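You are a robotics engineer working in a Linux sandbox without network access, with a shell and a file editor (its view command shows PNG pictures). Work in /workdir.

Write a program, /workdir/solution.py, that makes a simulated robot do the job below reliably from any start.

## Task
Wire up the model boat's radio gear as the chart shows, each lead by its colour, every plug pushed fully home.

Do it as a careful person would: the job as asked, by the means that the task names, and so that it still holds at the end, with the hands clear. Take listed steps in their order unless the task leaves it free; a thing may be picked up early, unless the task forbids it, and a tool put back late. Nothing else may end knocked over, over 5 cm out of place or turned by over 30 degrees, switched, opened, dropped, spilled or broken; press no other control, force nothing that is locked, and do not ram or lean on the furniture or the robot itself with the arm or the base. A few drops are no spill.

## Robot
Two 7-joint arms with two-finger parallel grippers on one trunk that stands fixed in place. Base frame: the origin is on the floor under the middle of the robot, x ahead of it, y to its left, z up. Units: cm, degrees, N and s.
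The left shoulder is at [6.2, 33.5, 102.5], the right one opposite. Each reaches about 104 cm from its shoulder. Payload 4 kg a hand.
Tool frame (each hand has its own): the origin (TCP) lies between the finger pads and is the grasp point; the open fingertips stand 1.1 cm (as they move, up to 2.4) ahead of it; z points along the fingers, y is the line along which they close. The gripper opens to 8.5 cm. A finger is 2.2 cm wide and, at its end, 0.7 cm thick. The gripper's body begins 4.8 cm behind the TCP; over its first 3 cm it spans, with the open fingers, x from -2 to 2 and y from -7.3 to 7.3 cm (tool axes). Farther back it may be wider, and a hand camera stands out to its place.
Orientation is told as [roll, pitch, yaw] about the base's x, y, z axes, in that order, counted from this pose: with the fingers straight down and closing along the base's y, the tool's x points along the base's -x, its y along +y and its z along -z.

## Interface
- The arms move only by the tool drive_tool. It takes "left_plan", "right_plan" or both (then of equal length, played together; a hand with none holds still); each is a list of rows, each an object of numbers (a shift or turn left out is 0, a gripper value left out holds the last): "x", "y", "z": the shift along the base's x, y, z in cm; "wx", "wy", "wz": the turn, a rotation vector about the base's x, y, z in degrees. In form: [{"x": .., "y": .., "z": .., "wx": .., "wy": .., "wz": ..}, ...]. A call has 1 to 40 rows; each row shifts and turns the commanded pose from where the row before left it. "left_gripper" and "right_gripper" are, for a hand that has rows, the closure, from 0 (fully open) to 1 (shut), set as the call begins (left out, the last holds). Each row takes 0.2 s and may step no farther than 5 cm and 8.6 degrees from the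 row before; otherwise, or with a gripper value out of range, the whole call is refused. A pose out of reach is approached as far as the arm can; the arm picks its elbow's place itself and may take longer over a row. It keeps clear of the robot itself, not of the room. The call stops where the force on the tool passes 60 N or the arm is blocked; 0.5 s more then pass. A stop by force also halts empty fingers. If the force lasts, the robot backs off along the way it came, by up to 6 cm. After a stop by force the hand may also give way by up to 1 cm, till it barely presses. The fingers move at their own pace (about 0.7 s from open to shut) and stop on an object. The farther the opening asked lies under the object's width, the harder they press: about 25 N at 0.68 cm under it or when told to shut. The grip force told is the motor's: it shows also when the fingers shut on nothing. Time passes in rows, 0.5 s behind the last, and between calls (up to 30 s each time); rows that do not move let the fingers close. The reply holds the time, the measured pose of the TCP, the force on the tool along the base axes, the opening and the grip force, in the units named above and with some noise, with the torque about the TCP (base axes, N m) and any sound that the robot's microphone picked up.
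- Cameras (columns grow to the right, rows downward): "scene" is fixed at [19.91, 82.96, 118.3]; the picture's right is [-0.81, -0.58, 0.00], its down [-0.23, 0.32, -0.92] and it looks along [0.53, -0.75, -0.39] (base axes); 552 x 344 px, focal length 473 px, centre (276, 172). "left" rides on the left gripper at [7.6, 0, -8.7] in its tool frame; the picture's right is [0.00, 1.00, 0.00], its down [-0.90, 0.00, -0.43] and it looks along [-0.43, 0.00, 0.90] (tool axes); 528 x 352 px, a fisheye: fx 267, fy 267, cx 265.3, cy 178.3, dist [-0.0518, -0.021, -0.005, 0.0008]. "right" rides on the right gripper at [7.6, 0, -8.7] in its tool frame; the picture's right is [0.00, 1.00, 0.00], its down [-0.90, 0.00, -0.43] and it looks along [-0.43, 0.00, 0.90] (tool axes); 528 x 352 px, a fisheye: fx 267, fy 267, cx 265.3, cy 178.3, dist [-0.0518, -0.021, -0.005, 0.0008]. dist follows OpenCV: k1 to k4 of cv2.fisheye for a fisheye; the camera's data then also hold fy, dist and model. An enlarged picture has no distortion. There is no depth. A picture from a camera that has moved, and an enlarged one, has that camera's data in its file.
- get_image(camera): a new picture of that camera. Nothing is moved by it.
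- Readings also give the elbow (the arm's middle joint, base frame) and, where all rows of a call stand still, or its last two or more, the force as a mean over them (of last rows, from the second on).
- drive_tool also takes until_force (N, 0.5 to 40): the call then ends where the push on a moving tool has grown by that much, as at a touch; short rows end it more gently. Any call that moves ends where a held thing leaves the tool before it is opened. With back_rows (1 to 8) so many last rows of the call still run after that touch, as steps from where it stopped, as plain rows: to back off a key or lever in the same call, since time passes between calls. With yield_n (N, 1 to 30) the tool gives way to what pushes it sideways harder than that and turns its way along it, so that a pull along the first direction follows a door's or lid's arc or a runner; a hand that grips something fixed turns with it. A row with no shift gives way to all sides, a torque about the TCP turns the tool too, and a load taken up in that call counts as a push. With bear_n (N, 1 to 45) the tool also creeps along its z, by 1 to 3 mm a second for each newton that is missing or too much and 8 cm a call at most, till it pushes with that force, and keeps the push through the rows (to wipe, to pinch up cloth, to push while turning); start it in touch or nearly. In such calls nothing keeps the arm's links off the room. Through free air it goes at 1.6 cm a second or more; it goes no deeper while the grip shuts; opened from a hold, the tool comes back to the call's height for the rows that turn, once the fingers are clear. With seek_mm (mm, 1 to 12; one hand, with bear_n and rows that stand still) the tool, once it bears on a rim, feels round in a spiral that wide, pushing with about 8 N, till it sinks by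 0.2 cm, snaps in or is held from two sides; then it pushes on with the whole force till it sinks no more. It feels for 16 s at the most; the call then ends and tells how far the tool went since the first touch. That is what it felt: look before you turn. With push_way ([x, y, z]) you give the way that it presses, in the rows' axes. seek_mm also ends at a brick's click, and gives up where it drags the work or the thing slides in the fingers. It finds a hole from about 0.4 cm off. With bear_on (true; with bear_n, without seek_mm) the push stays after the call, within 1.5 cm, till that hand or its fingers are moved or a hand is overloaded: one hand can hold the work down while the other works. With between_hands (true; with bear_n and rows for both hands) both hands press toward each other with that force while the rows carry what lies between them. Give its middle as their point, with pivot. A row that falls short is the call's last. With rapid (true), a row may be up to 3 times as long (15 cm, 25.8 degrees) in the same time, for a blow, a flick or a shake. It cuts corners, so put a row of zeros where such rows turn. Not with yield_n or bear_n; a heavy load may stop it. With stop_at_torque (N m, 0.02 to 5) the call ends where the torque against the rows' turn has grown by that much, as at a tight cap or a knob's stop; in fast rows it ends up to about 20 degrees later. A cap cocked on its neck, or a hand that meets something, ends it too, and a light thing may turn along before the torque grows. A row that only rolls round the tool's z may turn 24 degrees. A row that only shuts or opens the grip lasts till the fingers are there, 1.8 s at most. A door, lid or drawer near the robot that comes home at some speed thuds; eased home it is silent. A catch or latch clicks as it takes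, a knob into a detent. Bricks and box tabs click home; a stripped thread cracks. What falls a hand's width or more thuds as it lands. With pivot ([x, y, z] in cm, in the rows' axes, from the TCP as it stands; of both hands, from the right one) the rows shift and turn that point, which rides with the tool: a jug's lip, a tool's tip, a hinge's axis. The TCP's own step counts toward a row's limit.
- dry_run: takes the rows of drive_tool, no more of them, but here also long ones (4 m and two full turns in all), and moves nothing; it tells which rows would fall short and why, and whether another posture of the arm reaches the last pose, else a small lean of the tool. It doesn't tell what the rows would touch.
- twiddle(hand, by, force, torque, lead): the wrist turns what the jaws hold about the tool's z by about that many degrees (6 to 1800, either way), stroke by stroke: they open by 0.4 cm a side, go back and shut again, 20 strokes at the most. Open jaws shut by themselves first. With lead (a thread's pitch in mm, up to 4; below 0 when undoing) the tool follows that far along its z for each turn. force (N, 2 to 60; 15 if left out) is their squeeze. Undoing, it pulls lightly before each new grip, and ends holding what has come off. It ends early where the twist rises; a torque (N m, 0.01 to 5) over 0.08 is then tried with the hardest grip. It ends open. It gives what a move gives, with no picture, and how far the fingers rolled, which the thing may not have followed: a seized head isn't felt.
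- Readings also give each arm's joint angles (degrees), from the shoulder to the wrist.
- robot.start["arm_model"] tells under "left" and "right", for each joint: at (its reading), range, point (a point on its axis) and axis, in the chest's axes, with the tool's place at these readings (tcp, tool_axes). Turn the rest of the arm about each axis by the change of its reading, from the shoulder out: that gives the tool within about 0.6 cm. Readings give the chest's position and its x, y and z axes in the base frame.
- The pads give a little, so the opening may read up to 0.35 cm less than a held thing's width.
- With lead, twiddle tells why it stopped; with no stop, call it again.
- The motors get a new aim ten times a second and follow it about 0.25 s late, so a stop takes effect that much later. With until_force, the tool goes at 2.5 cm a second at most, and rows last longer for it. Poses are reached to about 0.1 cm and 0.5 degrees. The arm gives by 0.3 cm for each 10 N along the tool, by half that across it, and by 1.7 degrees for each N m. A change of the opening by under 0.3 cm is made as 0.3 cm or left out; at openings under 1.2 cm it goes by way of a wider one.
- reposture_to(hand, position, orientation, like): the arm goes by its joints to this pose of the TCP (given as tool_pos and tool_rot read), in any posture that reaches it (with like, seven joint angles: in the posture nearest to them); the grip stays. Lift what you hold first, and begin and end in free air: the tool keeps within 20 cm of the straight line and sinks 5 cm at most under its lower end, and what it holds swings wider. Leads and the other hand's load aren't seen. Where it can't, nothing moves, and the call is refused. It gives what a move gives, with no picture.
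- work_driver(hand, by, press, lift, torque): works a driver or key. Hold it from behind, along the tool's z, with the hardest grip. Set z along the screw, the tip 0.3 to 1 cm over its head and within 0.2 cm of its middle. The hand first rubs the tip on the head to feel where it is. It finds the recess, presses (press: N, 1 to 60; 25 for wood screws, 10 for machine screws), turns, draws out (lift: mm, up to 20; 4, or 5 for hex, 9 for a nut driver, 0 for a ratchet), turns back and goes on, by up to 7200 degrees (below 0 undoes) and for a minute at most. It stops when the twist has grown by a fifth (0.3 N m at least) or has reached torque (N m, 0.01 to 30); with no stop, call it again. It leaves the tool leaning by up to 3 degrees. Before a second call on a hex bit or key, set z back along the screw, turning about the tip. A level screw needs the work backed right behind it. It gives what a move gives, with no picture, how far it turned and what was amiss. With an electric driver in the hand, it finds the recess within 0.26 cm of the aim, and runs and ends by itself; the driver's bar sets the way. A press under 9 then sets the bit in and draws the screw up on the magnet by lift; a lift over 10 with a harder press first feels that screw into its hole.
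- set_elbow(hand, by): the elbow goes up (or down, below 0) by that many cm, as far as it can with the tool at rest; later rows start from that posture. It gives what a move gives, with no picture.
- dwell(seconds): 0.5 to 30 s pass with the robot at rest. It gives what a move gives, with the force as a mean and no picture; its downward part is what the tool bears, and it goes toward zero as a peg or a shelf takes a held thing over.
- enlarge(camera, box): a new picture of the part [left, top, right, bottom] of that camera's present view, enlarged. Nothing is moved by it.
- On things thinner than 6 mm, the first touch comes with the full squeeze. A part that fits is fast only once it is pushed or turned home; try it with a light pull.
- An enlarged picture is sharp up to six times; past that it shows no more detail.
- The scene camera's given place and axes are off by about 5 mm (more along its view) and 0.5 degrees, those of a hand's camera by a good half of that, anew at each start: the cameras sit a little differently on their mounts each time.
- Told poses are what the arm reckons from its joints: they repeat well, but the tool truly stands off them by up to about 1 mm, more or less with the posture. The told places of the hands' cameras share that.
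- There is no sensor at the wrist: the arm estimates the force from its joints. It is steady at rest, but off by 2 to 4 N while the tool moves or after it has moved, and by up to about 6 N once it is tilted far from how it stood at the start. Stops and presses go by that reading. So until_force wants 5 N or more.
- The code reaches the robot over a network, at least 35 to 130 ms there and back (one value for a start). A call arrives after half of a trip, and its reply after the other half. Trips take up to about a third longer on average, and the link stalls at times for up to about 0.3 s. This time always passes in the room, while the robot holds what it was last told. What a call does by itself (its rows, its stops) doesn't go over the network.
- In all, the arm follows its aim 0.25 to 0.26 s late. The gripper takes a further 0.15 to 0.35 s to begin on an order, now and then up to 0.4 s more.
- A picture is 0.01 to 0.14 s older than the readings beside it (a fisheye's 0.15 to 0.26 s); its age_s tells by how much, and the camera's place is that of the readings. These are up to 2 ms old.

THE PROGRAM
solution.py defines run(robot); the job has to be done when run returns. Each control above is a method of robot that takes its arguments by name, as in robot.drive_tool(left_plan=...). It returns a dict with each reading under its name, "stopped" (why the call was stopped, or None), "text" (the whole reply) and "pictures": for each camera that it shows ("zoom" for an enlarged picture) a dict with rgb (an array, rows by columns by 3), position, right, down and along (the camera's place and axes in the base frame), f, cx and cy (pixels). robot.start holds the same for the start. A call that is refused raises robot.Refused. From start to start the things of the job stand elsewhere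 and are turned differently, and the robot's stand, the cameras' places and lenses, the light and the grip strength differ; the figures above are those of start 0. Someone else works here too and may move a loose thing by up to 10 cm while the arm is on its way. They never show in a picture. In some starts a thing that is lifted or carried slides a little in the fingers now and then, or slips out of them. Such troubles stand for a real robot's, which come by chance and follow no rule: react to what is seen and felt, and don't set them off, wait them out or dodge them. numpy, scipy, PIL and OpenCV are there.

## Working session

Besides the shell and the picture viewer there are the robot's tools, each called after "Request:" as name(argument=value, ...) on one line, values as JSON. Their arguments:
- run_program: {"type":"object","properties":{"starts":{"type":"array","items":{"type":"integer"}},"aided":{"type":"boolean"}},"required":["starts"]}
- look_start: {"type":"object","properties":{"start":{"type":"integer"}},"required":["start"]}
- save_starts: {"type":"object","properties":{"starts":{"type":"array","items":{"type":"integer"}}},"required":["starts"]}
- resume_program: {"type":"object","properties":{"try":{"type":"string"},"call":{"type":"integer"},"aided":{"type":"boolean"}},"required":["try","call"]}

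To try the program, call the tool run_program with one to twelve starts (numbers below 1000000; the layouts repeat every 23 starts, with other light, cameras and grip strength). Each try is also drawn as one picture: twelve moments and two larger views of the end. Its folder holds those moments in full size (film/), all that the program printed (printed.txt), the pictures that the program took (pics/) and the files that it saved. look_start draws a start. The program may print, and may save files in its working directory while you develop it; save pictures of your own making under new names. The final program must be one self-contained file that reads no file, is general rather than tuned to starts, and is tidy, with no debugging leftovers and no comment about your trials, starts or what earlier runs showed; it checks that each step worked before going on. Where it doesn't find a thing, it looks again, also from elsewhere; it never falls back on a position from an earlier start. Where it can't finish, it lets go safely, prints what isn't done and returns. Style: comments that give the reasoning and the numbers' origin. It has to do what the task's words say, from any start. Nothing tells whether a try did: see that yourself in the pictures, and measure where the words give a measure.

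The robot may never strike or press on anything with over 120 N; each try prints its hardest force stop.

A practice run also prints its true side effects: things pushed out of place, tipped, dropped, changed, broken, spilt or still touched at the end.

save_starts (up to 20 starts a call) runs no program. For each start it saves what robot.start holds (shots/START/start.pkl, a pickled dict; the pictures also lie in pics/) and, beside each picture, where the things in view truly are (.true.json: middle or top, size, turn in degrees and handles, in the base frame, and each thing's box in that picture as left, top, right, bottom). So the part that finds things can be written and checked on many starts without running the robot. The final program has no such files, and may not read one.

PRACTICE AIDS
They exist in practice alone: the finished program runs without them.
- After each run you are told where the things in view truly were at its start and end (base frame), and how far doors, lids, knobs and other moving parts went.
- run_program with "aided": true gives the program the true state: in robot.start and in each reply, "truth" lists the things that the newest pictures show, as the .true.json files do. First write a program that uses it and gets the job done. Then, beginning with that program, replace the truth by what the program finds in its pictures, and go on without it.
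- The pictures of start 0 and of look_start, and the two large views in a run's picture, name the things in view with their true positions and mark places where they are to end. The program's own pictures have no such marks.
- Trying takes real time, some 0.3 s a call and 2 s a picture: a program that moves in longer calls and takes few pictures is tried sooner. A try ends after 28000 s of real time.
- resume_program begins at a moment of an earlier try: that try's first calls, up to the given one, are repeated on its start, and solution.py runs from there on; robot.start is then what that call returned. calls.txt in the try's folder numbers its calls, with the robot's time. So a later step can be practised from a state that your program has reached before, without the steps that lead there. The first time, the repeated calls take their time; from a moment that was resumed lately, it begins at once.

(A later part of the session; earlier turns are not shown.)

View /workdir/runs/039_start122/film.png

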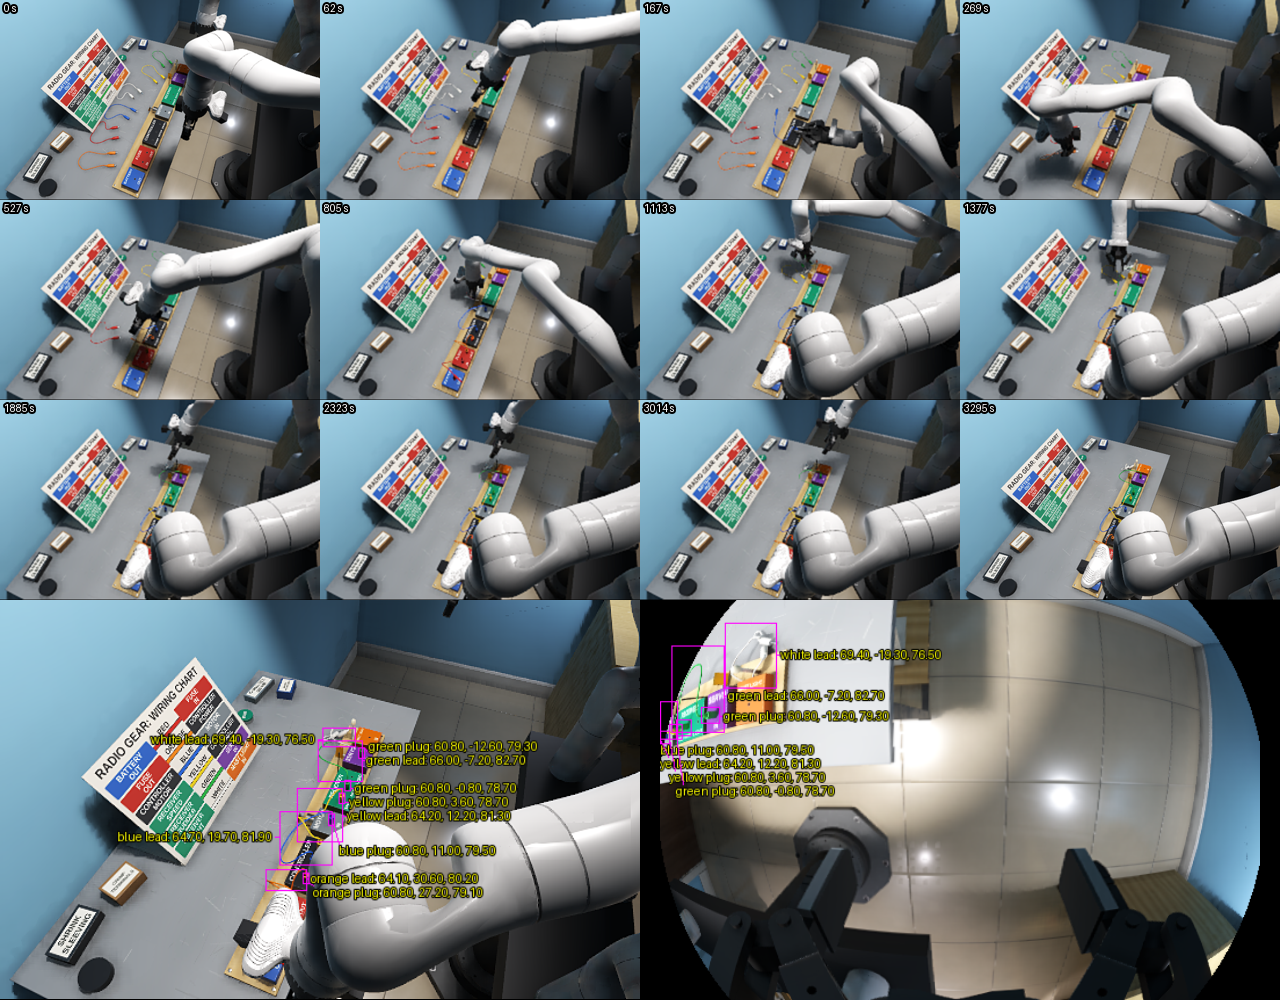

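View /workdir/v/a.png

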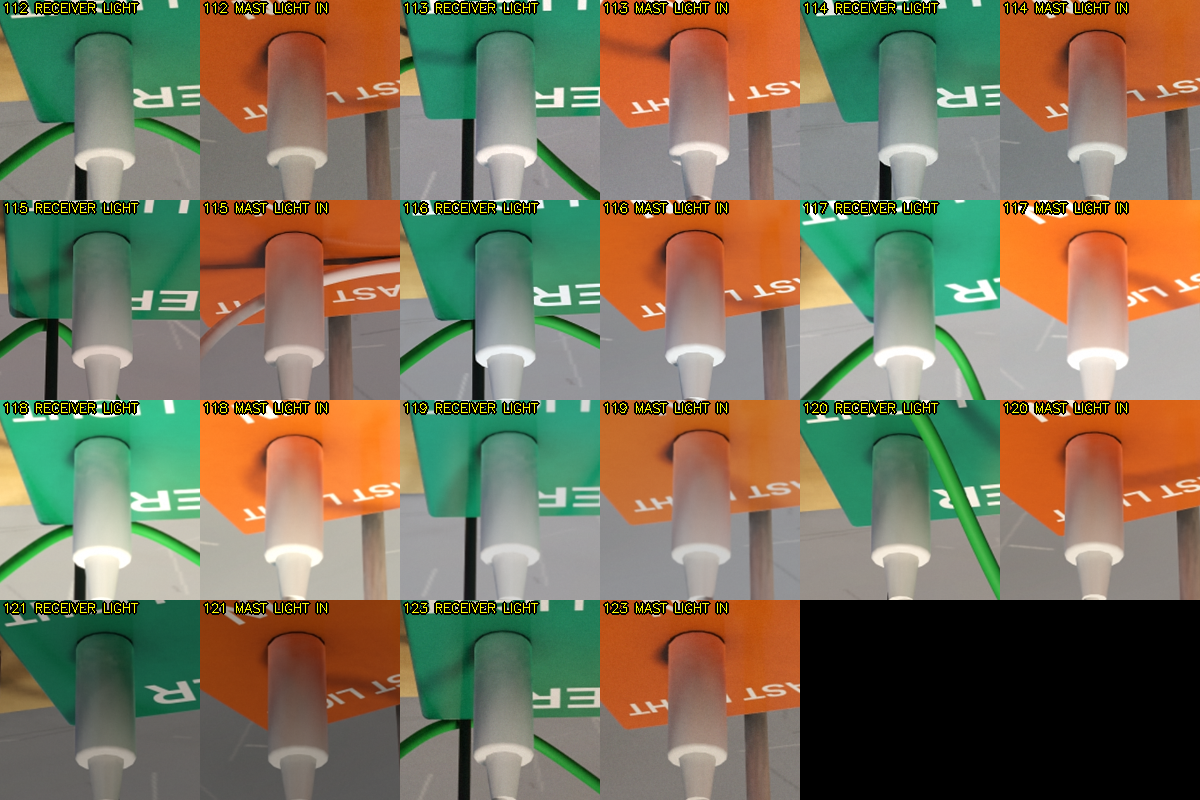

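```bash
cd /workdir && cat src/f_job.py
```

```text
# ---------------------------------------------------------------- the job

# A way to take a plug to a socket.  `crossed`: share of cord under the fingertips; `too_far`: it has to be brought
# nearer first; `in_danger`: its mate, if that would roll against the board.
Option = namedtuple("Option", "cost crossed hand plug hold socket too_far in_danger")


class Job:
    def __init__(self, robot):
        self.arms = Arms(robot)
        self.board = self.planner = None
        self.hand = None     # the hand that is out over the table; the other waits at its side
        self.filled = set()  # sockets with their plug in
        self.redone = Counter()  # socket: how often its plug has been seen to, since one last came loose
        self.missed = Counter()  # socket: how often a plug has come to it in vain; the next comes from another side
        self.checked = False     # all plugs have been seen to be home, and none touched since
        self.last_seen = {}  # colour: where its loose plugs were
        self.unseen = Counter()  # colour: searches in vain, in a row
        self.views = []      # of the latest look
        self.height_errors = {hand: [] for hand in HANDS}
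        self.tried = Counter()  # (colour, way of going about it): how often, since that lead last got further
        self.chance = np.random.default_rng(0)  # so that a second attempt differs from the first

    def missing(self, colour):
        return [s for s in CHART[colour] if s not in self.filled]

    def attempt(self, step, *arguments):
        """Try a step and pass on its result.  After a setback, let go and get clear."""
        try:
            return step(*arguments)
        except (Setback, ValueError, cv2.error) as setback:  # the last two: a picture from which nothing can be measured
            print("setback:", setback)
            note("SETBACK", setback)  #DBG
            with suppress(Setback):
                self.recover()

    def wire(self):
        """Lead by lead, since half a lead lies in the others' way; then see that all are still in."""
        for aside in (0.0, 2.0, 4.0, 1.0):
            if self.planner is None:
                self.attempt(self.get_bearings, aside)
        if self.planner is None:
            return
        order = self.attempt(self.survey) or list(CHART)
        note("ORDER", order)  #DBG
        for lap in range(LAPS):
            for colour in order:
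                for _ in range(ATTEMPTS):
                    if not self.missing(colour) or self.arms.reading["clock"] > PATIENCE:
                        break
                    later = self.attempt(self.work_on, colour, lap == 0)
                    if "pop" in self.arms.heard:
                        note("POP")  #DBG
                        self.attempt(self.mend, colour)
                    if later:
                        break
            self.checked = len(self.filled) == len(SOCKETS) and self.attempt(self.inspect)
            if self.checked or self.arms.reading["clock"] > PATIENCE:
                return

    # ------------------------------------------------------------ looking

    def get_bearings(self, aside):
        """Find the board, and calibrate both hand cameras on its sockets.  All views are shifted by `aside`."""
        arms = self.arms
        arms.move({h: [(np.array([52.0, (26.0 + aside) * SIDE[h], 104.0]), arms.yaw[h], 0.0)] for h in HANDS}, gap=8.5)
        for hand in HANDS:
            arms.settle_posture(hand)
        board = find_board([View(arms.call("get_image", camera="scene")["pictures"]["scene"])] + [arms.picture(h) for h in HANDS])
        if board is None:
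            raise Setback("the board is not in sight")
        # Turning the hand tells the camera's sideways errors from the board's place; leaning it, the others.
        shots, turn = [], {h: np.sign(arms.yaw[h]) for h in HANDS}
        for yaw, lean, y in ((150, 0, 24), (90, 0, 22), (30, 0, 20), (-70, -8, 20), (-70, 38, 16), (0, 30, 16), (40, 35, 20)):
            arms.move({h: [looking_at(board.to_base([aside, (y + aside) * SIDE[h], 4]), 24, yaw * turn[h], lean)] for h in HANDS})
            shots += [(h, arms.picture(h, WIDE_BOX)) for h in HANDS]
        # Glare on the modules can put the first estimate 2 cm off; it falls elsewhere in each of these views.
        self.board, arms.mounts = calibrate(shots, find_board([view for _, view in shots], board))
        arms.move({h: [looking_at(self.board.to_base([17, 30 * SIDE[h], 0]), 36, 0, 26)] for h in HANDS})
        arms.tables = {h: table_colour(arms.picture(h, WIDE_BOX), self.board) for h in HANDS}
        self.planner = Planner(arms, self.board, self.filled)
        keep("cal", dict(board=self.board.pose, mounts=arms.mounts, tables=arms.tables))  #DBG
        note("tables", arms.tables)  #DBG

    def bring_out(self, hand):
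        if hand != self.hand:
            self.park([h for h in HANDS if h != hand])
            self.hand = hand

    def park(self, hands):
        """Take these hands to their own sides, high up and out of each other's way."""
        arms = self.arms
        places = {h: (np.array([50.0, 52.0 * SIDE[h], self.board.table + 30]), 0.0, 10.0) for h in hands}
        for _ in range(3):
            away = [h for h in hands if not arms.is_at(h, places[h])]
            if not away:
                return
            arms.move({h: [raised(arms.pose(h), max(0.0, self.board.table + 24 - arms.tcp(h)[2])), places[h]] for h in away})
            for hand in away:
                if not arms.is_at(hand, places[hand]) and arms.tcp(hand)[2] > self.board.table + 15:
                    arms.reposture(hand, places[hand])
        raise Setback("a hand does not get out of the way")

    def hand_for(self, spot, wanted=None):
        """Bring out a hand that can look at `spot`: the one that is wanted, if that keeps it clear of the other."""
        if wanted and spot[1] * SIDE[wanted] > -38:
            self.bring_out(wanted)
        elif self.hand is None or spot[1] * SIDE[self.hand] < -6:
            self.bring_out("left" if spot[1] > 0 else "right")
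        return self.hand

    def picture_from(self, spot, half, offset, height, wanted=None):
        """A picture of `spot` from this high over it, shifted by `offset` (outward, leftward)."""
        arms, hand = self.arms, self.hand_for(spot, wanted)
        outward, short = arms.outward(hand, spot), 0.6 * max(0.0, -spot[1] * SIDE[hand] - 6)  # far across, it looks aslant
        yaw, lean = 0.6 * outward, 20.0 + np.degrees(np.arctan(short / height))
        eye = spot + offset[0] * heading(yaw) + offset[1] * heading(yaw + 90) + height * UP - short * heading(outward)
        arms.move({hand: [looking_at(eye, 0.0, yaw, lean)]}, gap=8.5)
        arms.settle_posture(hand)
        return arms.picture_of(hand, spot, half)

    def look(self, spot, half, wanted=None):
        """The loose plugs within `half` of `spot`, from three views some 35 degrees apart."""
        board = self.board
        spot = np.r_[spot[:2], board.table + 1.0]
        self.views = [self.picture_from(spot, half, offset, 26.0 + 0.4 * half, wanted) for offset in ((-10, 0), (2, 9), (2, -9))]
        # An arm's small errors of angle make all that it sees up to 0.4 cm too high or too low.
        # Plugs that lie flat tell by how much.
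        errors = self.height_errors[self.hand]
        error = np.median(errors or [0.0])
        for view in self.views:
            view.at = view.at - error * UP
        plugs = []
        for colour in CHART:
            loose = len(self.missing(colour))
            found = [p for p in (find_plugs(colour, self.views, board, spot, half) if loose else [])
                     if all(np.linalg.norm(p.at - board.socket(s) - BARREL_HALF * UP) > 1.5 for s in self.filled)]
            if found: note("  ", colour, *[f"{p.score:.2f}{(p.pose - [0, 0, board.table, 0, 0]).round(1)}" for p in found[:3]])  #DBG
            found = [p for p in found if believable(p, self.views, board)][:loose]
            if len(found) == loose > 0 or (found and colour not in self.last_seen):
                self.last_seen[colour] = np.mean([p.at for p in found], axis=0)
            plugs += found
        heights = [p.at[2] + error - board.table - BARREL_RADIUS for p in plugs if p.score > PLUG_SURE and abs(p.pitch) < 4]
        errors += [h for h in heights if abs(h) < 0.6]
        self.planner.loose = [settle(p, board, np.median(errors or [0.0]) - error) for p in plugs]
        keep("look", dict(hand=self.hand, spot=spot, half=half, error=error))  #DBG
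        return self.planner.loose

    def survey(self):
        """Look along the table behind the board.

        Returns the colours, those first that lie nearest to a socket of theirs: they are plugged
        without being dragged across others, and make room for the rest.
        """
        for y in (28.0, 2.0, -22.0):
            self.look(self.board.to_base([15.0, y, 0.0]), 19.0)

        def way(colour):
            seen = self.last_seen.get(colour)
            return np.inf if seen is None else min(abs(self.board.to_board(seen)[1] - SOCKETS[s][0]) for s in CHART[colour])

        return sorted(CHART, key=way)

    def cords(self, spot, half, heights, but=None):
        """Where cords run in the latest views, as a tree of places (x, y)."""
        return cKDTree(np.concatenate([cord_points(c, self.views, spot, half, heights) for c in CHART if c != but]))

    def crossed(self, plug):
        """Share of cord under the fingertips, if they were to take this plug."""
        return clutter(plug, self.cords(plug.at, 3.5, plug.at[2] + np.arange(-0.45, 2.1, 0.4)))

    def shows(self, hand, colour):
        """Can this hand's camera tell such a lead from the lit table?"""
        return colour != "white" or self.arms.tables[hand].mean() < BURNT_TABLE

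    def study(self, colour, spot, wanted):
        """The loose plugs of a colour at `spot`, from views that have them near the middle."""
        for _ in range(2):
            plugs = [p for p in self.look(spot, 12.5, wanted) if p.colour == colour]
            central = [p for p in plugs if np.linalg.norm((p.at - spot)[:2]) < 9.5]
            if central or not plugs:
                return central
            spot = plugs[0].at
        return []

    def search(self, colour):
        """The loose plugs of a colour: looked for where they were, then wherever else they may have got to.

        After a search in vain, the next ones are made with each camera in turn, and from other places: shade and glare shift.
        """
        board, anchor, able = self.board, self.anchor(colour), [h for h in HANDS if self.shows(h, colour)]
        wanted = (able[0] if len(able) == 1 else None, *HANDS)[self.unseen[colour] % 3]
        aside = self.chance.uniform(-4.0, 4.0, 3) if self.unseen[colour] else 0.0
        plugs = self.study(colour, self.last_seen[colour] + aside, wanted) if colour in self.last_seen else []
        middle = np.mean([SOCKETS[s][0] for s in CHART[colour]]) if anchor is None else board.to_board(anchor)[1]
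        spots = [(14, 0), (13, 20), (13, -20)]
        if anchor is None:
            spots += [(14, 42), (14, -42), (14, 64), (14, -64), (0, 0), (0, 24), (0, -24)]
        for x, y in spots:
            if not plugs and abs(middle + y) < 58:
                spot = board.to_base([x, np.clip(middle + y, -46, 46), 0]) + aside
                rough = [p.at for p in self.look(spot, 19.0, wanted) if p.colour == colour]
                if rough:
                    spot = np.mean(rough, axis=0) if np.ptp(rough, axis=0).max() < 13 else rough[0]
                    plugs = self.study(colour, spot + aside, wanted)
        self.unseen[colour] = 0 if plugs else self.unseen[colour] + 1
        return plugs

    def anchor(self, colour):
        """The tail of this lead's plug that is already in, or None."""
        return next((self.board.socket(s) + (BARREL_HALF + RELIEF_END) * UP for s in CHART[colour] if s in self.filled), None)

    # ------------------------------------------------------------ one plug

    def work_on(self, colour, may_wait):
        """Take one step with this lead.  Returns True if it had better wait till the others are out of its way.

        Of the ways that are open, the plainest is taken; each time that one is tried it counts for less.
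        """
        plugs, empty = self.search(colour), self.missing(colour)
        full = [s for s in CHART[colour] if s in self.filled]
        options = [option for plug in plugs for option in self.ways_to_take(plug)]
        tidy = [option for option in options if option.crossed < CROSSED]
        begun = full or any(count for (lead, _), count in self.tried.items() if lead == colour)
        if not tidy and may_wait and not begun:
            note("WAIT", colour)  #DBG
            return True
        ways = {}  # name: drawback, step
        if options:
            ways["take"] = 0.0 if tidy else 2.2, lambda: self.connect(min(tidy or options, key=lambda option: option.cost))
        if plugs:
            ways["fetch"] = 1.6, lambda: self.fetch(plugs[self.tried[colour, "fetch"] % len(plugs)])
        if full:
            ways["lay out"] = 1.1, lambda: self.lay_out(full[0], plugs)
        if not plugs:  # a plug that does not lie about may stand in its socket
            for socket in set(empty) - self.open_holes(empty):
                ways[socket] = 1.0, lambda socket=socket: self.replug(socket)
        if not ways:
            raise Setback(f"no {colour} plug is to be seen")
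        name = min(ways, key=lambda name: ways[name][0] + self.tried[colour, name] * (1.0 if name == "take" else 1.5))
        self.tried[colour, name] += 1
        ways[name][1]()
        return False

    def ways_to_take(self, plug):
        """With which hand and hold this plug can be taken to which socket, and what speaks against each."""
        arms, planner, board = self.arms, self.planner, self.board
        crossed = self.crossed(plug)
        mate = next((p for p in planner.loose if p.colour == plug.colour and p is not plug), None)
        for hand in HANDS:
            cost, hold = planner.best_hold(hand, plug)
            note("  option", hand, plug.pose, hold and (hold.tilt, hold.at), round(cost, 1), "clutter", round(crossed, 2))  #DBG
            for socket in self.missing(plug.colour) if hold else ():
                across = abs(board.socket(socket)[1] - arms.shoulder[hand][1])
                # A grasp may come out 2 degrees worse than planned.
                cramped = LEAST_TILT <= hold.tilt < GOOD_TILT and not self.wall(hand, socket, hold.swivelled(hold.tilt - 2))
                too_far = across > WIDEST_REACH or hold.tilt < LEAST_TILT or cramped
                rolls = mate is not None and not planner.stays_clear(mate, socket)
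                # The nearer socket first: the other plug is then dragged least.
                total = (cost + 60 * crossed + 0.1 * across + 30 * (across > WIDEST_REACH) + 12 * cramped + 6 * rolls
< truncated lines 263-568 >
...or shown[s] + views_left < 2 for s in group):
                    break
            note("  shown", dict(shown))  #DBG
            found |= {s for s in group if shown[s] >= 2}
        note("INSPECT", found)  #DBG
        return found

    def seats(self):
        """For each filled socket, how far its plug stands proud; None if the plug does not show.

        The views are low ones from the robot's side.  Looking between the fingers, the hand can stay almost upright.
        """
        arms, board, lifts = self.arms, self.board, {}
        for hand in sorted(HANDS, key=lambda h: h != self.hand):
            row, seen = [s for s in SOCKETS if s in self.filled and (board.socket(s)[1] > 0) == (hand == "left")], {}
            for socket in row[::SIDE[hand]]:
                top, looks = board.socket(socket), []
                for turn, lean in ((155, -25), (130, -25), (160, -12)):  # a cord may hang in the way of the first
                    pose = looking_at(top + UP, 27.0, arms.outward(hand, top) - turn * SIDE[hand], lean, BETWEEN_FINGERS)
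                    if not seen and not looks:
                        self.bring_out(hand)
                        arms.go(hand, raised(pose, 12.0), gap=8.5)
                    arms.go(hand, pose)
                    looks.append(find_seat(LEAD_OF[socket], arms.picture_of(hand, top + UP, 3.5), top))
                    if looks[-1][1] > SEAT_CLEAR:
                        break
                if len(looks) > 1: note("  looks", socket, np.round(looks, 2).tolist())  #DBG
                seen[socket] = max(looks, key=lambda look: look[1])
            note("  seats", hand, {s: (round(float(a), 2), round(float(b), 2)) for s, (a, b) in seen.items()})  #DBG
            if seen:
                arms.go(hand, raised(arms.pose(hand), 12.0))
                # What all of them have in common is the arm's own error.
                usual = np.median([0.0] + [lift for lift, score in seen.values() if score > SEAT_SEEN])
                lifts.update({s: lift - usual if score > SEAT_SEEN else None for s, (lift, score) in seen.items()})
        return lifts

    def inspect(self):
        """Are all plugs that were put in still home?  A cord that catches in another's loop can draw its plugs up.

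        One that does not look it is pressed in; if that has been done, it is taken out and put in afresh.
        """
        if "pop" in self.arms.heard:
            self.arms.heard.discard("pop")
            self.redone.clear()
        lifts = self.seats()
        hidden = {s for s, lift in lifts.items() if lift is None}
        proud = {s for s in set(lifts) - hidden if lifts[s] > PROUD * (1 + (self.redone[s] > 2))}
        note("INSPECT proud", proud, "hidden", hidden)  #DBG
        empty = self.open_holes(hidden | proud)
        self.filled -= empty
        doubtful = sorted((proud | {s for s in hidden if not self.redone[s]}) - empty)
        for socket in doubtful:
            self.redone[socket] += 1
            (self.press if self.redone[socket] == 1 else self.replug)(socket)
        return not empty and not doubtful and "pop" not in self.arms.heard

    def mend(self, colour):
        """A plug was heard to unlatch during work on this lead: find out which."""
        if self.inspect():  # it does not show, so try the likeliest
            middle = np.mean([SOCKETS[s][0] for s in CHART[colour]])
            for socket in sorted(self.filled, key=lambda s: (LEAD_OF[s] != colour, abs(SOCKETS[s][0] - middle)))[:4]:
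                if self.press(socket):
                    break

    def take_standing(self, socket):
        """Grasp the plug that stands in this socket; returns its hold."""
        arms, board, top = self.arms, self.board, self.board.socket(socket)
        self.bring_out("left" if top[1] > 0 else "right")
        hand, hold = self.hand, self.planner.hold(self.behind(socket), BEST_TILT)
        pose = hold.pose(top + (BARREL_HALF + 0.25) * UP, self.planner.socket_yaw(hand, socket, hold), 90.0)
        self.swing(hold, board.to_base([6.0, SOCKETS[socket][0], CARRY_HEIGHT + 8]), raised(drawn_back(pose, 3.0), 9.0), False)
        arms.go(hand, drawn_back(pose, 3.0), pose, gap=APPROACH_GAP, step=0.5, until_force=BUMP)
        arms.grip(hand, 0.0)
        if not self.holding():
            self.filled.discard(socket)
            self.let_go()
            raise Setback(f"the fingers did not close on a plug in {socket}")
        return hold

    def press(self, socket):
        """Push the plug that stands in this socket home; returns whether it had been unlatched."""
        note("PRESS", socket)  #DBG
        hold = self.take_standing(socket)
        self.arms.heard.discard("snap")
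        rest = self.arms.force(self.hand)
        self.push(LEAD_OF[socket], hold, UPRIGHT)
        self.ease_off(rest)
        self.let_go()
        self.rise()
        return "snap" in self.arms.heard

    def unplug(self, socket):
        """Take out the plug that stands in this socket; returns its hold."""
        hold = self.take_standing(socket)
        self.filled.discard(socket)
        self.pull_out()
        return hold

    def behind(self, socket):
        """A plug for this socket, lying on the table behind it."""
        return Plug(LEAD_OF[socket], [*self.board.to_base([CLEAR_BEHIND, SOCKETS[socket][0], BARREL_RADIUS]), 0.0, 0.0])

    def replug(self, socket):
        """Take the plug that stands in this socket out and put it in afresh."""
        note("REPLUG", socket)  #DBG
        hold = self.unplug(socket)
        self.missed[socket] += 1
        with self.putting_back(self.behind(socket), Hold(hold.at, 0.0)):
            self.deliver(LEAD_OF[socket], hold, socket, upright=True)

    # ------------------------------------------------------------ plugs that lie badly

    def lay_out(self, socket, loose):
        """Get a lead's loose end into the open, wherever it is, by the end that is in this socket.

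        That is taken out and lifted over the loose plug till it hangs clear of the other leads.  The hand
        then comes down and away along the board, which lays it flat, and plugs its own end in again.
        """
        arms, board, colour, y = self.arms, self.board, LEAD_OF[socket], SOCKETS[socket][0]
        laid = self.free_place(self.behind(socket), lambda place: abs(board.to_board(place.at)[1] - y) > 10)
        beside = board.to_board(laid.at)[1]
        end = board.to_base([10.0, beside - 24 * np.sign(beside - y), CARRY_HEIGHT])
        way = unit((laid.at - end) * [1, 1, 0])
        under = np.r_[loose[0].at[:2], board.table] if loose else board.to_base([BOARD_BACK, y, 0.0])
        note("LAYOUT", socket, laid.pose)  #DBG
        hold = self.unplug(socket)
        self.last_seen[colour] = laid.at
        with self.putting_back(self.behind(socket), Hold(hold.at, 0.0)):
            self.carry(colour, raised(arms.pose(self.hand), 3.0))
            self.rise()
            hang = HANG_HEIGHT * UP - HANG_OUT * way
            for at in (under + hang - 4 * UP, under + hang + LOOP_HEIGHT * UP, laid.at + hang + 9 * UP, laid.at + hang,
                       laid.at + hang - 2 * way - 9 * UP, end):
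                self.carry(colour, hold.pose(at, bearing(way), 15 + hold.tilt), step=0.5, until_force=BUMP)
            self.deliver(colour, self.check_hold(colour, hold), socket)

    def lay_down(self, laid, hold):
        """Carry the held plug to where it is to lie, lower it till it or a fingertip touches, and let go."""
        arms, pose = self.arms, self.planner.grasp(self.hand, laid, hold)
        at = arms.tcp(self.hand)
        if np.linalg.norm(at - pose[0]) < 12 and self.board.to_board(at)[0] > BOARD_BACK + 1:
            arms.go(self.hand, raised(pose, 3.0), step=0.5, until_force=BUMP)  # low, so that its mate stays where it is
        else:
            self.hover(pose)
        self.lower(pose, 0.5, start=1.5)
        arms.grip(self.hand, APPROACH_GAP)
        self.last_seen[laid.colour] = np.mean([laid.at] + [p.at for p in self.planner.loose if p.colour == laid.colour][:1], axis=0)
        self.rise()

    def free_place(self, plug, fits, look=True):
        """Choose a place for this plug on the table behind the board, from a new look or the latest."""
        board, anchor = self.board, self.anchor(plug.colour)
        middle = board.to_base([15.0, board.to_board(plug.at if anchor is None else (plug.at + anchor) / 2)[1], 0.0])
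        if look:
            self.look(middle, 19.0)
        cords = self.cords(middle, 19.0, board.table + np.arange(0.2, 4.0, 0.6), plug.colour)
        return self.planner.open_place(plug, anchor, cords, fits)

    def can_lay(self, hand, plug, hold, laid):
        pose = self.planner.grasp(hand, laid, hold)
        return self.planner.reaches(hand, pose) and self.planner.room(pose, plug) > 0.4

    @contextmanager
    def putting_back(self, plug, hold):
        """After a setback, lay down the plug if it is still held: in the open if there is a place, else as `plug`."""
        try:
            yield
        except Setback:
            note("  trouble:", __import__("sys").exc_info()[1])  #DBG
            if self.holding():
                self.rise()
                laid = plug
                with suppress(Setback):
                    laid = self.free_place(plug, lambda place: self.can_lay(self.hand, plug, hold, place), look=False)
                self.lay_down(laid, hold)
            raise

    def shift(self, hand, plug, hold, laid):
        """Take a plug as best it can be taken, and lay it down in a better place."""
        note("SHIFT", plug.colour, hand, plug.pose, hold.tilt, "to", laid.pose)  #DBG
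        self.bring_out(hand)
        with self.putting_back(plug, hold):
            self.lay_down(laid, self.pick_up(plug, hold))

    def best_pinch(self, plug):
        """Where to take this plug's cord: the hand, that piece of cord, the hold, and its turn from the plug's own bearing.

        Held much more than 5 cm behind it, a plug whose mate is in does not follow, but rolls back.
        """
        arms, board = self.arms, self.board
        path = trace_cord(plug, self.views, board, 12.0 if self.anchor(plug.colour) is None else 5.5)
        note("FETCH", plug.colour, plug.pose, len(path))  #DBG
        options = []
        for k in range(2, len(path) - 1):
            if abs(path[k + 1, 2] - path[k - 1, 2]) > 1.5 * TRACE_STEP:  # too steep to be taken from above
                continue
            at = np.r_[path[k, :2], max(path[k, 2], board.floor(path[k] + 0.3 * UP) + 0.15)]
            others = self.cords(at, 3.0, at[2] + np.arange(-1.0, 3.0, 0.5), plug.colour)
            for hand, turn in product(HANDS, (0, 180)):
                piece = Plug(plug.colour, [*at, bearing(path[k + 1] - path[k - 1]) + turn, 0.0])
                cost, hold = self.planner.best_hold(hand, piece, {0: 0, -10: 1, 10: 1, -20: 3, 20: 3}, (0.0, -0.7, 0.7), 1.6)
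                if hold is not None and hold.at[2] < FINGERTIP - 0.08:
                    cost += 0.6 * k + 40 * clutter(piece, others, True) + 5 * max(hold.at[2], 2.0)
                    cost += 0.1 * abs(at[1] - arms.shoulder[hand][1]) + 0.03 * abs(wrap(piece.yaw - arms.outward(hand, at)))
                    options.append((cost + 3 * self.chance.random(), hand, piece, hold, turn))
        if not options:
            raise Setback(f"the {plug.colour} plug cannot be reached")
        return min(options, key=lambda option: option[0])[1:]

    def fetch(self, plug):
        """Bring a plug that the fingers cannot get at into the open by its cord."""
        arms, planner, board = self.arms, self.planner, self.board
        hand, piece, hold, turn = self.best_pinch(plug)
        span, start = np.linalg.norm(plug.at - piece.at), planner.grasp(hand, piece, hold)

        def end_for(laid):
            yaw = start[1] + wrap(laid.yaw + turn - start[1])
            return Hold(hold.at, 0.0).pose(laid.at - span * laid.pin + (0.5 + 0.2 * span) * UP, yaw, 0.0)

        def fits(laid):
            end = end_for(laid)
            return (abs(end[1] - arms.outward(hand, end[0])) < YAW_RANGE and arms.stretch(hand, end) < ARM_LENGTH + 3
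                    and planner.room(end, plug) > 0.5)

        laid = self.free_place(plug, fits)
        note("  pinch", hand, piece.pose, hold.tilt, hold.at, "to", laid.pose)  #DBG
        self.bring_out(hand)
        self.hover(start, gap=APPROACH_GAP)
        self.lower(start, 0.2)
        arms.grip(hand, 0.0)
        if not 0.1 < arms.gap(hand) < 0.7:
            raise Setback("the fingers did not close on the cord")
        # A plug that is on or before the board has to be lifted over the modules.
        behind = board.to_board(plug.at)[0] > BOARD_BACK
        end, height = end_for(laid), max(start[0][2] + 2, board.table + (5.0 + 0.4 * span if behind else 11.0 + 0.6 * span))
        self.last_seen[plug.colour] = laid.at
        arms.go(hand, raised(start, height - start[0][2]), raised(end, height - end[0][2]), end, step=0.5, until_force=BUMP)
        arms.grip(hand, APPROACH_GAP)
        self.rise()

    def rise(self):
        """From anywhere low, up into free air with the fingers down."""
        arms, hand = self.arms, self.hand
        at, yaw, lean = arms.pose(hand)
        high = np.r_[at[:2], max(at[2], self.board.table + 22)]
        outward = arms.outward(hand, at)
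        if lean < 56:
            arms.move({hand: [drawn_back((at, yaw, lean), 3.0), (high, yaw, lean), (high, yaw, min(lean, 12.0))]})
        else:
            arms.move({hand: [(at + 3 * UP - heading(yaw), yaw, lean - 10), (at + 8 * UP + heading(outward), outward, 55.0),
                              (high + 4 * heading(outward), outward, 12.0)]}, step=2.0)
        if arms.tcp(hand)[2] > self.board.table + 18 and arms.pose(hand)[2] < 30:
            arms.settle_posture(hand)

    def recover(self):
        """After a setback: let go, and get clear."""
        if self.hand is not None and self.arms.tcp(self.hand)[2] < self.board.table + 21:
            self.arms.grip(self.hand, APPROACH_GAP)
            self.rise()


def straight_push(pose):
    """The way to drive an upright plug so that it is pushed straight down.

    Under the load the hand swings up about the wrist and the arm, which carries the fingers forward.
    """
    return -UP - 0.7 * np.tan(np.radians(90 - pose[2])) * heading(pose[1])


def settle(plug, board, error):
    """A plug seen too high by `error`.  If it then seems to lie on what is under it, it does so exactly."""
    height = plug.at[2] - error
    tilt = np.radians(abs(plug.pitch) if abs(plug.pitch) > 5 else 0.0)
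    length = BARREL_HALF + PIN_LENGTH[plug.colour in POWER_LEADS]
    rest = board.floor(plug.at + 0.5 * UP) + max(BARREL_RADIUS * np.cos(tilt) + BARREL_HALF * np.sin(tilt), length * np.sin(tilt))
    pose = [*plug.at[:2], rest if height < rest + 0.25 else height, plug.yaw, plug.pitch if tilt else 0.0]
    return Plug(plug.colour, pose, plug.score)
```

```bash
cd /workdir && sed -n 262,570p src/f_job.py
```

```text
                total = (cost + 60 * crossed + 0.1 * across + 30 * (across > WIDEST_REACH) + 12 * cramped + 6 * rolls
                         + 0.4 * np.linalg.norm(plug.at - board.socket(socket)) + 5 * self.tried[plug.colour, "to " + socket]
                         + 4 * self.tried[plug.colour, "take"] * self.chance.random())
                yield Option(total, crossed, hand, plug, hold, socket, too_far, mate if rolls else None)

    def turning_place(self, socket):
        """Where along the board a plug for this socket is turned upright: toward its mate, where the cord has most slack."""
        anchor, y = self.anchor(LEAD_OF[socket]), SOCKETS[socket][0]
        return y if anchor is None else y + 0.3 * (self.board.to_board(anchor)[1] - y)

    def wall(self, hand, socket, hold):
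        colour = LEAD_OF[socket]
        return self.planner.wall(hand, colour, hold, self.turning_place(socket), self.anchor(colour))

    def connect(self, option):
        """Take a plug to its socket, unless it or its mate has to be put in a better place first."""
        _, _, hand, plug, hold, socket, too_far, in_danger = option
        colour = plug.colour
        if too_far:
            return self.shift(hand, plug, hold, self.free_place(plug, lambda place: self.can_lay(hand, plug, hold, place)))
        if in_danger and not self.tried[colour, "make way"] and self.make_way(in_danger, socket, hand):
            return
        note("CONNECT", colour, socket, hand, plug.pose, hold.tilt, truth_of(colour))  #DBG
        self.tried[colour, "to " + socket] += 1
        self.bring_out(hand)
        others = [p.at for p in self.planner.loose if p.colour == colour and np.linalg.norm(p.at - plug.at) > 1.0]
        with self.putting_back(plug, hold):
            self.deliver(colour, self.pick_up(plug, hold), socket)
        self.tried = Counter({key: count for key, count in self.tried.items() if key[0] != colour})
        for at in others:  # the stiff cord has drawn it toward the board
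            self.last_seen[colour] = at - 2.5 * self.board.axes[:, 0]

    def make_way(self, plug, socket, hand):
        """Move this plug back, so that it stays off the board when its mate goes into that socket; False if that is not easy."""
        holds = {h: self.planner.best_hold(h, plug, {-15: 0, -12: 1, -20: 2}) for h in HANDS}
        hand = min(HANDS, key=lambda h: holds[h][0] + 3 * (h != hand) + 0.2 * abs(plug.at[1] - self.arms.shoulder[h][1]))
        hold = holds[hand][1]
        if hold is None or self.crossed(plug) > CROSSED:
            return False
        try:  # a longer move would drag the whole lead
            laid = self.free_place(plug, lambda place: np.linalg.norm(place.at - plug.at) < 10
                                   and self.planner.stays_clear(place, socket, 1.8) and self.can_lay(hand, plug, hold, place))
        except Setback:
            return False
        self.tried.update({(plug.colour, "make way"): 1, (plug.colour, "take"): -1})
        self.shift(hand, plug, hold, laid)
        return True

    def deliver(self, colour, hold, socket, upright=False):
        """Bring the held plug upright, unless it is already, and plug it in."""
        planner, board, hand = self.planner, self.board, self.hand
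        start, turning = self.arms.pose(hand), board.to_base([9.0, self.turning_place(socket), CARRY_HEIGHT])
        self.carry(colour, raised(start, 2.0), (np.r_[(0.8 * start[0] + 0.2 * turning)[:2], turning[2]], *start[1:]))
        # A cord that lies across the socket stays behind if the plug passes high over it and comes down to one side.
        # Another lead's loop mostly leans back, so under one the plug comes from the front, unless that would drag its loose mate.
        from_front = planner.under_loop(SOCKETS[socket][0]) and self.anchor(colour) is not None
        sides = [-2.5, 0.0, -3.5, 3.0] if from_front else [0.0, -2.5, 3.0, -3.5]
        tries = 0
        for _ in range(8):
            if tries == len(sides) or not hold.is_firm() or not LEAST_TILT - 8 < hold.tilt < MOST_TILT:
                break
            if hold.tilt < GOOD_TILT:
                wall = self.wall(hand, socket, hold)
                if wall is None:
                    raise Setback(f"there is no room to turn the {colour} plug in the fingers")
                tip, yaw, lean = wall
                note("  wall", board.to_board(tip), round(yaw), lean)  #DBG
                high = hold.on_tip(colour, np.r_[(tip + 1.2 * heading(yaw))[:2], board.table + CARRY_HEIGHT - 2.5], yaw, lean)
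                self.swing(hold, turning, high, upright)
                hold = self.swivel(colour, hold, tip, yaw, lean)
                self.carry(colour, high)
            else:
                yaw, side = planner.socket_yaw(hand, socket, hold), sides[self.missed[socket] % len(sides)]
                over = board.to_base([max(side, 2.0), SOCKETS[socket][0], CARRY_HEIGHT + 1.5 * abs(side)])
                self.swing(hold, turning, hold.pose(over, yaw, UPRIGHT), upright)
                hold = self.check_hold(colour, hold)
                if hold.is_firm() and GOOD_TILT <= hold.tilt < MOST_TILT:
                    tries += 1
                    hold, hole = self.feel_module(colour, hold, socket, yaw, side)
                    if hole is None and tries > 2:  # it does not show from any side: go by the board's measures
                        hole = board.socket(socket)
                    if hole is not None and self.plug_in(colour, hold, hole, yaw):
                        self.filled.add(socket)
                        self.let_go()
                        return self.rise()
                    self.missed[socket] += 1
                    self.carry(colour, raised(self.arms.pose(hand), 3.0))
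            upright = True
        raise Setback(f"the {colour} plug does not go into {socket}")

    def holding(self):
        return abs(self.arms.gap(self.hand) - 2 * BARREL_RADIUS) < 0.2

    def carry(self, colour, *poses, step=2.0, **options):
        self.arms.go(self.hand, *poses, step=step, **options)
        if not self.holding():
            raise Setback(f"the {colour} plug slipped out")

    def lower(self, pose, beyond, start=0.4):
        """Go straight down to `pose` or a little beyond, till something is touched; returns how far above it that was."""
        arms, hand = self.arms, self.hand
        path = [raised(pose, min(start, arms.tcp(hand)[2] - pose[0][2])), raised(pose, -beyond)]
        if arms.move({hand: path}, step=0.25, until_force=TOUCH):
            arms.step(hand, [0.05 * UP])
        return arms.tcp(hand)[2] - pose[0][2]

    def hover(self, pose, **options):
        """Come down to just short of a grasp.  Where a loop may hang over it, come in low from behind, which pushes that aside."""
        arms, behind = self.arms, self.planner.past_loops(pose)
        short = raised(pose, 1.8) if behind else drawn_back(pose, 3.5)
        if behind: note("  behind", round(behind, 1))  #DBG
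        entry = short[0] + behind * self.board.axes[:, 0], *short[1:]
        high = max(2.0, self.board.table + CARRY_HEIGHT + 4 - entry[0][2])
        arms.go(self.hand, raised(entry, high + 3), raised(entry, high - 5 * (high > 7)), **options)
        arms.go(self.hand, entry, short, step=0.5, until_force=BUMP)

    def pick_up(self, plug, hold):
        """Grasp a plug that lies about and lift it; returns how it lies in the fingers."""
        arms, planner, hand = self.arms, self.planner, self.hand
        beside = Hold(hold.at * [1, 0, 1] + [0, np.clip(hold.at[1], -0.45, 0.45), 0], hold.tilt)
        self.hover(planner.grasp(hand, plug, beside), gap=APPROACH_GAP)
        # One view does not tell the height, so that is kept.
        seen = fit_plug(plug, [arms.picture(hand, CLOSE_BOX)], [0.4, 0.4, 0.0, 6.0, 0.0])
        note("  close", round(seen.score, 2), seen.pose - plug.pose)  #DBG
        if seen.score < PLUG_SURE and not self.shows(hand, plug.colour):  # go by the other camera, and by the grip's width
            seen = plug
        if seen.score < PLUG_SEEN:
            raise Setback(f"the {plug.colour} plug is not where it was")
        pose = planner.grasp(hand, seen, beside)
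        arms.go(hand, drawn_back(pose, 1.8), step=0.5, until_force=BUMP)
        beyond = 0.3 * (hold.pivot[2] > FINGERTIP - DEEPEST + 0.01)  # feel for the table, if it is that near
        above = self.lower(pose, beyond)
        if abs(hold.at[1]) > 0.5 and above < 1.5:
            pose = planner.grasp(hand, seen, hold)
            arms.move({hand: [raised(pose, max(above, 0.0) + 0.05)]}, step=0.25, until_force=BUMP)
            above = self.lower(pose, beyond)
        note("  touch", round(above, 2))  #DBG
        if above > 0.4:
            raise Setback("something is in the fingers' way")
        arms.grip(hand, 0.0)
        if not self.holding():
            raise Setback("the fingers did not close on the barrel")
        # Up to 1 mm is the error of the table's height; more is something under a fingertip.
        hold = Hold.of(Plug(plug.colour, seen.pose + [0, 0, np.clip(above, -0.1, 0.1), 0, 0]), arms.pose(hand))
        planner.loose = [p for p in planner.loose if np.linalg.norm(p.at - plug.at) > 1.0]
        pose = arms.pose(hand)
        self.carry(plug.colour, raised(pose, 3.0), step=0.5, until_force=BUMP)
        if self.tried[plug.colour, "caught"] < 2 and overlaid(plug.colour, hold, arms.pose(hand), arms.picture(hand, HAND_BOX)):
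            self.tried[plug.colour, "caught"] += 1
            self.lower(pose, 0.2)
            arms.grip(hand, APPROACH_GAP)
            raise Setback(f"another cord is caught with the {plug.colour} plug")
        return self.check_hold(plug.colour, hold)

    def check_hold(self, colour, hold):
        """See how the plug lies in the fingers; returns `hold` itself if that does not show."""
        arms, hand, shots = self.arms, self.hand, []
        while True:
            if not self.holding():
                raise Setback(f"the {colour} plug slipped out")
            shots.append((arms.pose(hand), arms.picture(hand, HAND_BOX)))
            seen, score = find_hold(colour, hold, shots, 30)
            note("  hold", round(score, 2), hold.at, round(hold.tilt, 1), "=>", seen.at, round(seen.tilt, 1), truth_hold(colour, shots[-1][0]))  #DBG
            keep("hold", dict(colour=colour, hand=hand, at=hold.at, tilt=hold.tilt, pose=shots[-1][0]))  #DBG
            if len(shots) == 3 or (score > HOLD_SEEN and abs(seen.tilt - hold.tilt) < 8 and abs(seen.ahead - hold.ahead) < 0.35):
                return seen if score > HOLD_SEEN else hold
            # An edge behind the plug, such as the aerial's, can mislead.  It shifts when the hand does.
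            sideways = 0.8 * arms.axes(hand)[:, 1] * (arms.tcp(hand)[2] > self.board.table + 10)
            arms.step(hand, [(sideways + UP) / 2] * 2 + [()] * 2)

    def swing(self, hold, turning, pose, leaning):
        """Swing the hand forward at `turning`, unless it is already leaning, and go on to `pose`.

        The wrist goes through its stretched position on the way.  It does so without flipping
        if the hand swings in the arm's own plane, with the elbow up.
        """
        arms, hand = self.arms, self.hand
        outward = arms.outward(hand, turning)
        for _ in range(3):
            if not leaning:
                arms.go(hand, hold.pose(turning, outward, 8 + hold.tilt), step=2.0)
                arms.settle_posture(hand)
                arms.call("set_elbow", hand=hand, by=30)
            if arms.pose(hand)[2] < 55:
                arms.move({hand: [hold.pose(turning - 2 * heading(outward), outward, 60 + hold.tilt)]}, step=2.0)
            arms.move({hand: [pose]}, step=2.0)
            if arms.is_at(hand, pose) and abs(arms.pose(hand)[2] - pose[2]) < 3 and abs(arms.joints(hand)[4]) < 145:
                return
            note("  flipped", arms.joints(hand))  #DBG
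            leaning = False
        raise Setback(f"the {hand} wrist does not come round")

    def swivel(self, colour, hold, tip, yaw, lean):
        """Set the pin against a module's back and push on till the plug has turned in the pads to a good tilt."""
        arms, hand, board, ahead = self.arms, self.hand, self.board, heading(yaw)
        self.carry(colour, *[hold.on_tip(colour, tip + off * ahead, yaw, lean) for off in (1.2, 0.5)], step=0.5, until_force=BUMP)
        # Turned far, the barrel works toward the pads' end, where it gives all at once; more so with a long pin.
        tilt = min(BEST_TILT - 3 * (colour not in POWER_LEADS) - 2 * (hold.tilt < -6), hold.tilt + 22)
        aim, rest = hold.swivelled(tilt), arms.force(hand)

        def still_to_go():
            return board.to_board(aim.tip(colour, arms.pose(hand)))[0] - MODULE_X[1] - 0.12  # less the tip's own radius

        # It takes about 15 N, under which the hand rises by itself as much as the plug stands up.
        pushed = 0.0
        while still_to_go() > 0.06 and pushed < 5 and np.linalg.norm(arms.force(hand) - rest) < 34 and self.holding():
            push = np.clip(0.7 * still_to_go() + 0.06, 0.12, 0.7 if pushed < 1 else 0.35)
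            arms.step(hand, [-push / 3 * ahead] * 3)
            pushed += push
        note("  swivel", round(pushed, 2), round(still_to_go(), 2), arms.force(hand) - rest)  #DBG
        arms.step(hand, [0.6 * ahead + 0.15 * UP] * 4 + [()])
        return self.check_hold(colour, aim)

    def feel_module(self, colour, hold, socket, yaw, side):
        """Set the pin down just behind the socket.  Returns the true hold, and the hole (None if it is covered).

        The touch tells how far along the camera's line of sight the pin is.  Pin and hole
        are then measured in one picture and on one level, so the camera's own errors drop out.
        """
        arms, hand, lean, ahead = self.arms, self.hand, UPRIGHT - hold.tilt, heading(yaw)
        top = self.board.socket(socket)
        spot = top + 0.85 * ahead - RING_HEIGHT * UP
        self.carry(colour, hold.on_tip(colour, spot + side * ahead + 4.5 * UP, yaw, lean))
        self.carry(colour, *[hold.on_tip(colour, spot + off * ahead + 0.8 * UP, yaw, lean) for off in (side, 0.0)],
                   step=0.5, until_force=BUMP)
        self.lower(hold.on_tip(colour, spot, yaw, lean), 0.8, start=0.8)
        view = arms.picture(hand, HAND_BOX)
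        seen, score = find_hold(colour, hold, [(arms.pose(hand), view)], 9)
        note("  hold", round(score, 2), hold.at, round(hold.tilt, 1), "=>", seen.at, round(seen.tilt, 1), truth_hold(colour, arms.pose(hand)))  #DBG
        hold, hole = seen if score > HOLD_CLEAR else hold, find_hole(view, top, HOLE_RADIUS[socket], 0.45)
        low = hold.tip(colour, arms.pose(hand))[2] - spot[2]
        hold = hold.lowered(np.clip(low, -0.6, 0.6), arms.pose(hand))
        note("  hole", None if hole is None else hole - top, "low", round(low, 2), hold.at, "F", arms.force(hand))  #DBG
        arms.step(hand, [0.25 * UP] * 2)
        return hold, hole

    def plug_in(self, colour, hold, hole, yaw):
        """Put the pin into the hole and push till it snaps and is in full length.  If it is not, take it out again."""
        arms, hand, power = self.arms, self.hand, colour in POWER_LEADS

        def depth():
            return hole[2] - hold.tip(colour, arms.pose(hand))[2]

        aim = hold.on_tip(colour, hole, yaw, UPRIGHT - hold.tilt)
        self.carry(colour, raised(aim, 0.45), step=0.5)
        arms.heard.discard("snap")
        rest = arms.force(hand)
        self.lower(aim, PIN_LENGTH[power], start=0.25)
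        note("  first", hold.tip(colour, arms.pose(hand)) - hole, truth_hold(colour, arms.pose(hand)))  #DBG
        if depth() < ON_RIM:
            arms.step(hand, [()] * 3, bear_n=9, seek_mm=3, push_way=[0, 0, -1])
            note("  seek", hold.tip(colour, arms.pose(hand)) - hole, round(arms.pose(hand)[2] + hold.tilt, 1), arms.heard, truth_hold(colour, arms.pose(hand)))  #DBG
        if depth() < ON_RIM:
            self.pull_out()
            return False
        self.push(colour, hold, UPRIGHT)
        # A plug that is pushed sideways or stands 3 degrees askew jams 4 mm short: give way, and lean it to either side.
        # One that stops 1 to 2 mm short stands on a cord, and must not be forced.
        for pitch in (UPRIGHT + 3, UPRIGHT - 2):
            if "snap" not in arms.heard and depth() < HOME_DEPTH[power] - 0.27:
                self.push(colour, hold, pitch, 0.025 * (arms.force(hand) - rest) * [1, 1, 0])
        home = "snap" in arms.heard and depth() > HOME_DEPTH[power] - 0.07
        self.ease_off(rest)
        if not home:
            self.pull_out()
        return home

    def push(self, colour, hold, pitch, aside=np.zeros(3)):
        """Bear down on the held plug in its socket, while leaning it to this pitch about its tip."""
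        arms, hand = self.arms, self.hand
        pose = arms.pose(hand)
        turn = np.clip(pitch - hold.tilt - pose[2], -6, 6) * arms.axes(hand)[:, 1]
        arms.step(hand, [np.r_[aside, turn] / 3] * 3 + [()] * 3, bear_n=PUSH, push_way=list(unit(straight_push(pose))),
                  pivot=list(hold.tip(colour, pose) - pose[0]))
        note("  push", arms.heard, hold.tip(colour, arms.pose(hand)) - min((self.board.socket(s) for s in SOCKETS), key=lambda p: np.linalg.norm(p - pose[0])), round(arms.pose(hand)[2] + hold.tilt, 1))  #DBG

    def ease_off(self, rest):
        """Take the push off, so that the hand does not spring forward when the fingers open."""
        arms, hand = self.arms, self.hand
        back = -GIVE * max(0.0, arms.force(hand)[2] - rest[2] - 3) * straight_push(arms.pose(hand))
        arms.step(hand, [back / 2] * 2)

    def pull_out(self):
        """Draw the held plug out of its socket.  The pop that this makes is no news."""
        heard = set(self.arms.heard)
        self.arms.step(self.hand, [0.4 * UP] * 9)
        self.arms.heard = heard

    def let_go(self):
        """Open the fingers round an upright plug and draw them away from it."""
        arms, hand = self.arms, self.hand
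        arms.grip(hand, APPROACH_GAP)
        arms.step(hand, [0.15 * UP - 0.6 * heading(arms.pose(hand)[1])] * 6)

    # ------------------------------------------------------------ plugs that have come loose

    def open_holes(self, sockets):
        """Those of these sockets whose hole shows from two sides.  (From one, a plug's tail can look like a hole.)"""
        left, found = sorted(sockets, key=lambda s: -SIDE[self.hand] * SOCKETS[s][0]), set()
        while left:
            group = [s for s in left if abs(SOCKETS[s][0] - SOCKETS[left[0]][0]) < 17]
            left, shown = left[len(group):], Counter()
            middle = self.board.to_base([0.0, (SOCKETS[group[0]][0] + SOCKETS[group[-1]][0]) / 2, 4.0])
            for views_left, offset in ((2, (2, 0)), (1, (-6, 7)), (0, (-6, -7))):
                view = self.picture_from(middle, 11.0, offset, 26.0)
                shown.update(s for s in group if find_hole(view, self.board.socket(s), HOLE_RADIUS[s], 0.2) is not None)
                if all(shown[s] >= 2 or shown[s] + views_left < 2 for s in group):
                    break
            note("  shown", dict(shown))  #DBG
```

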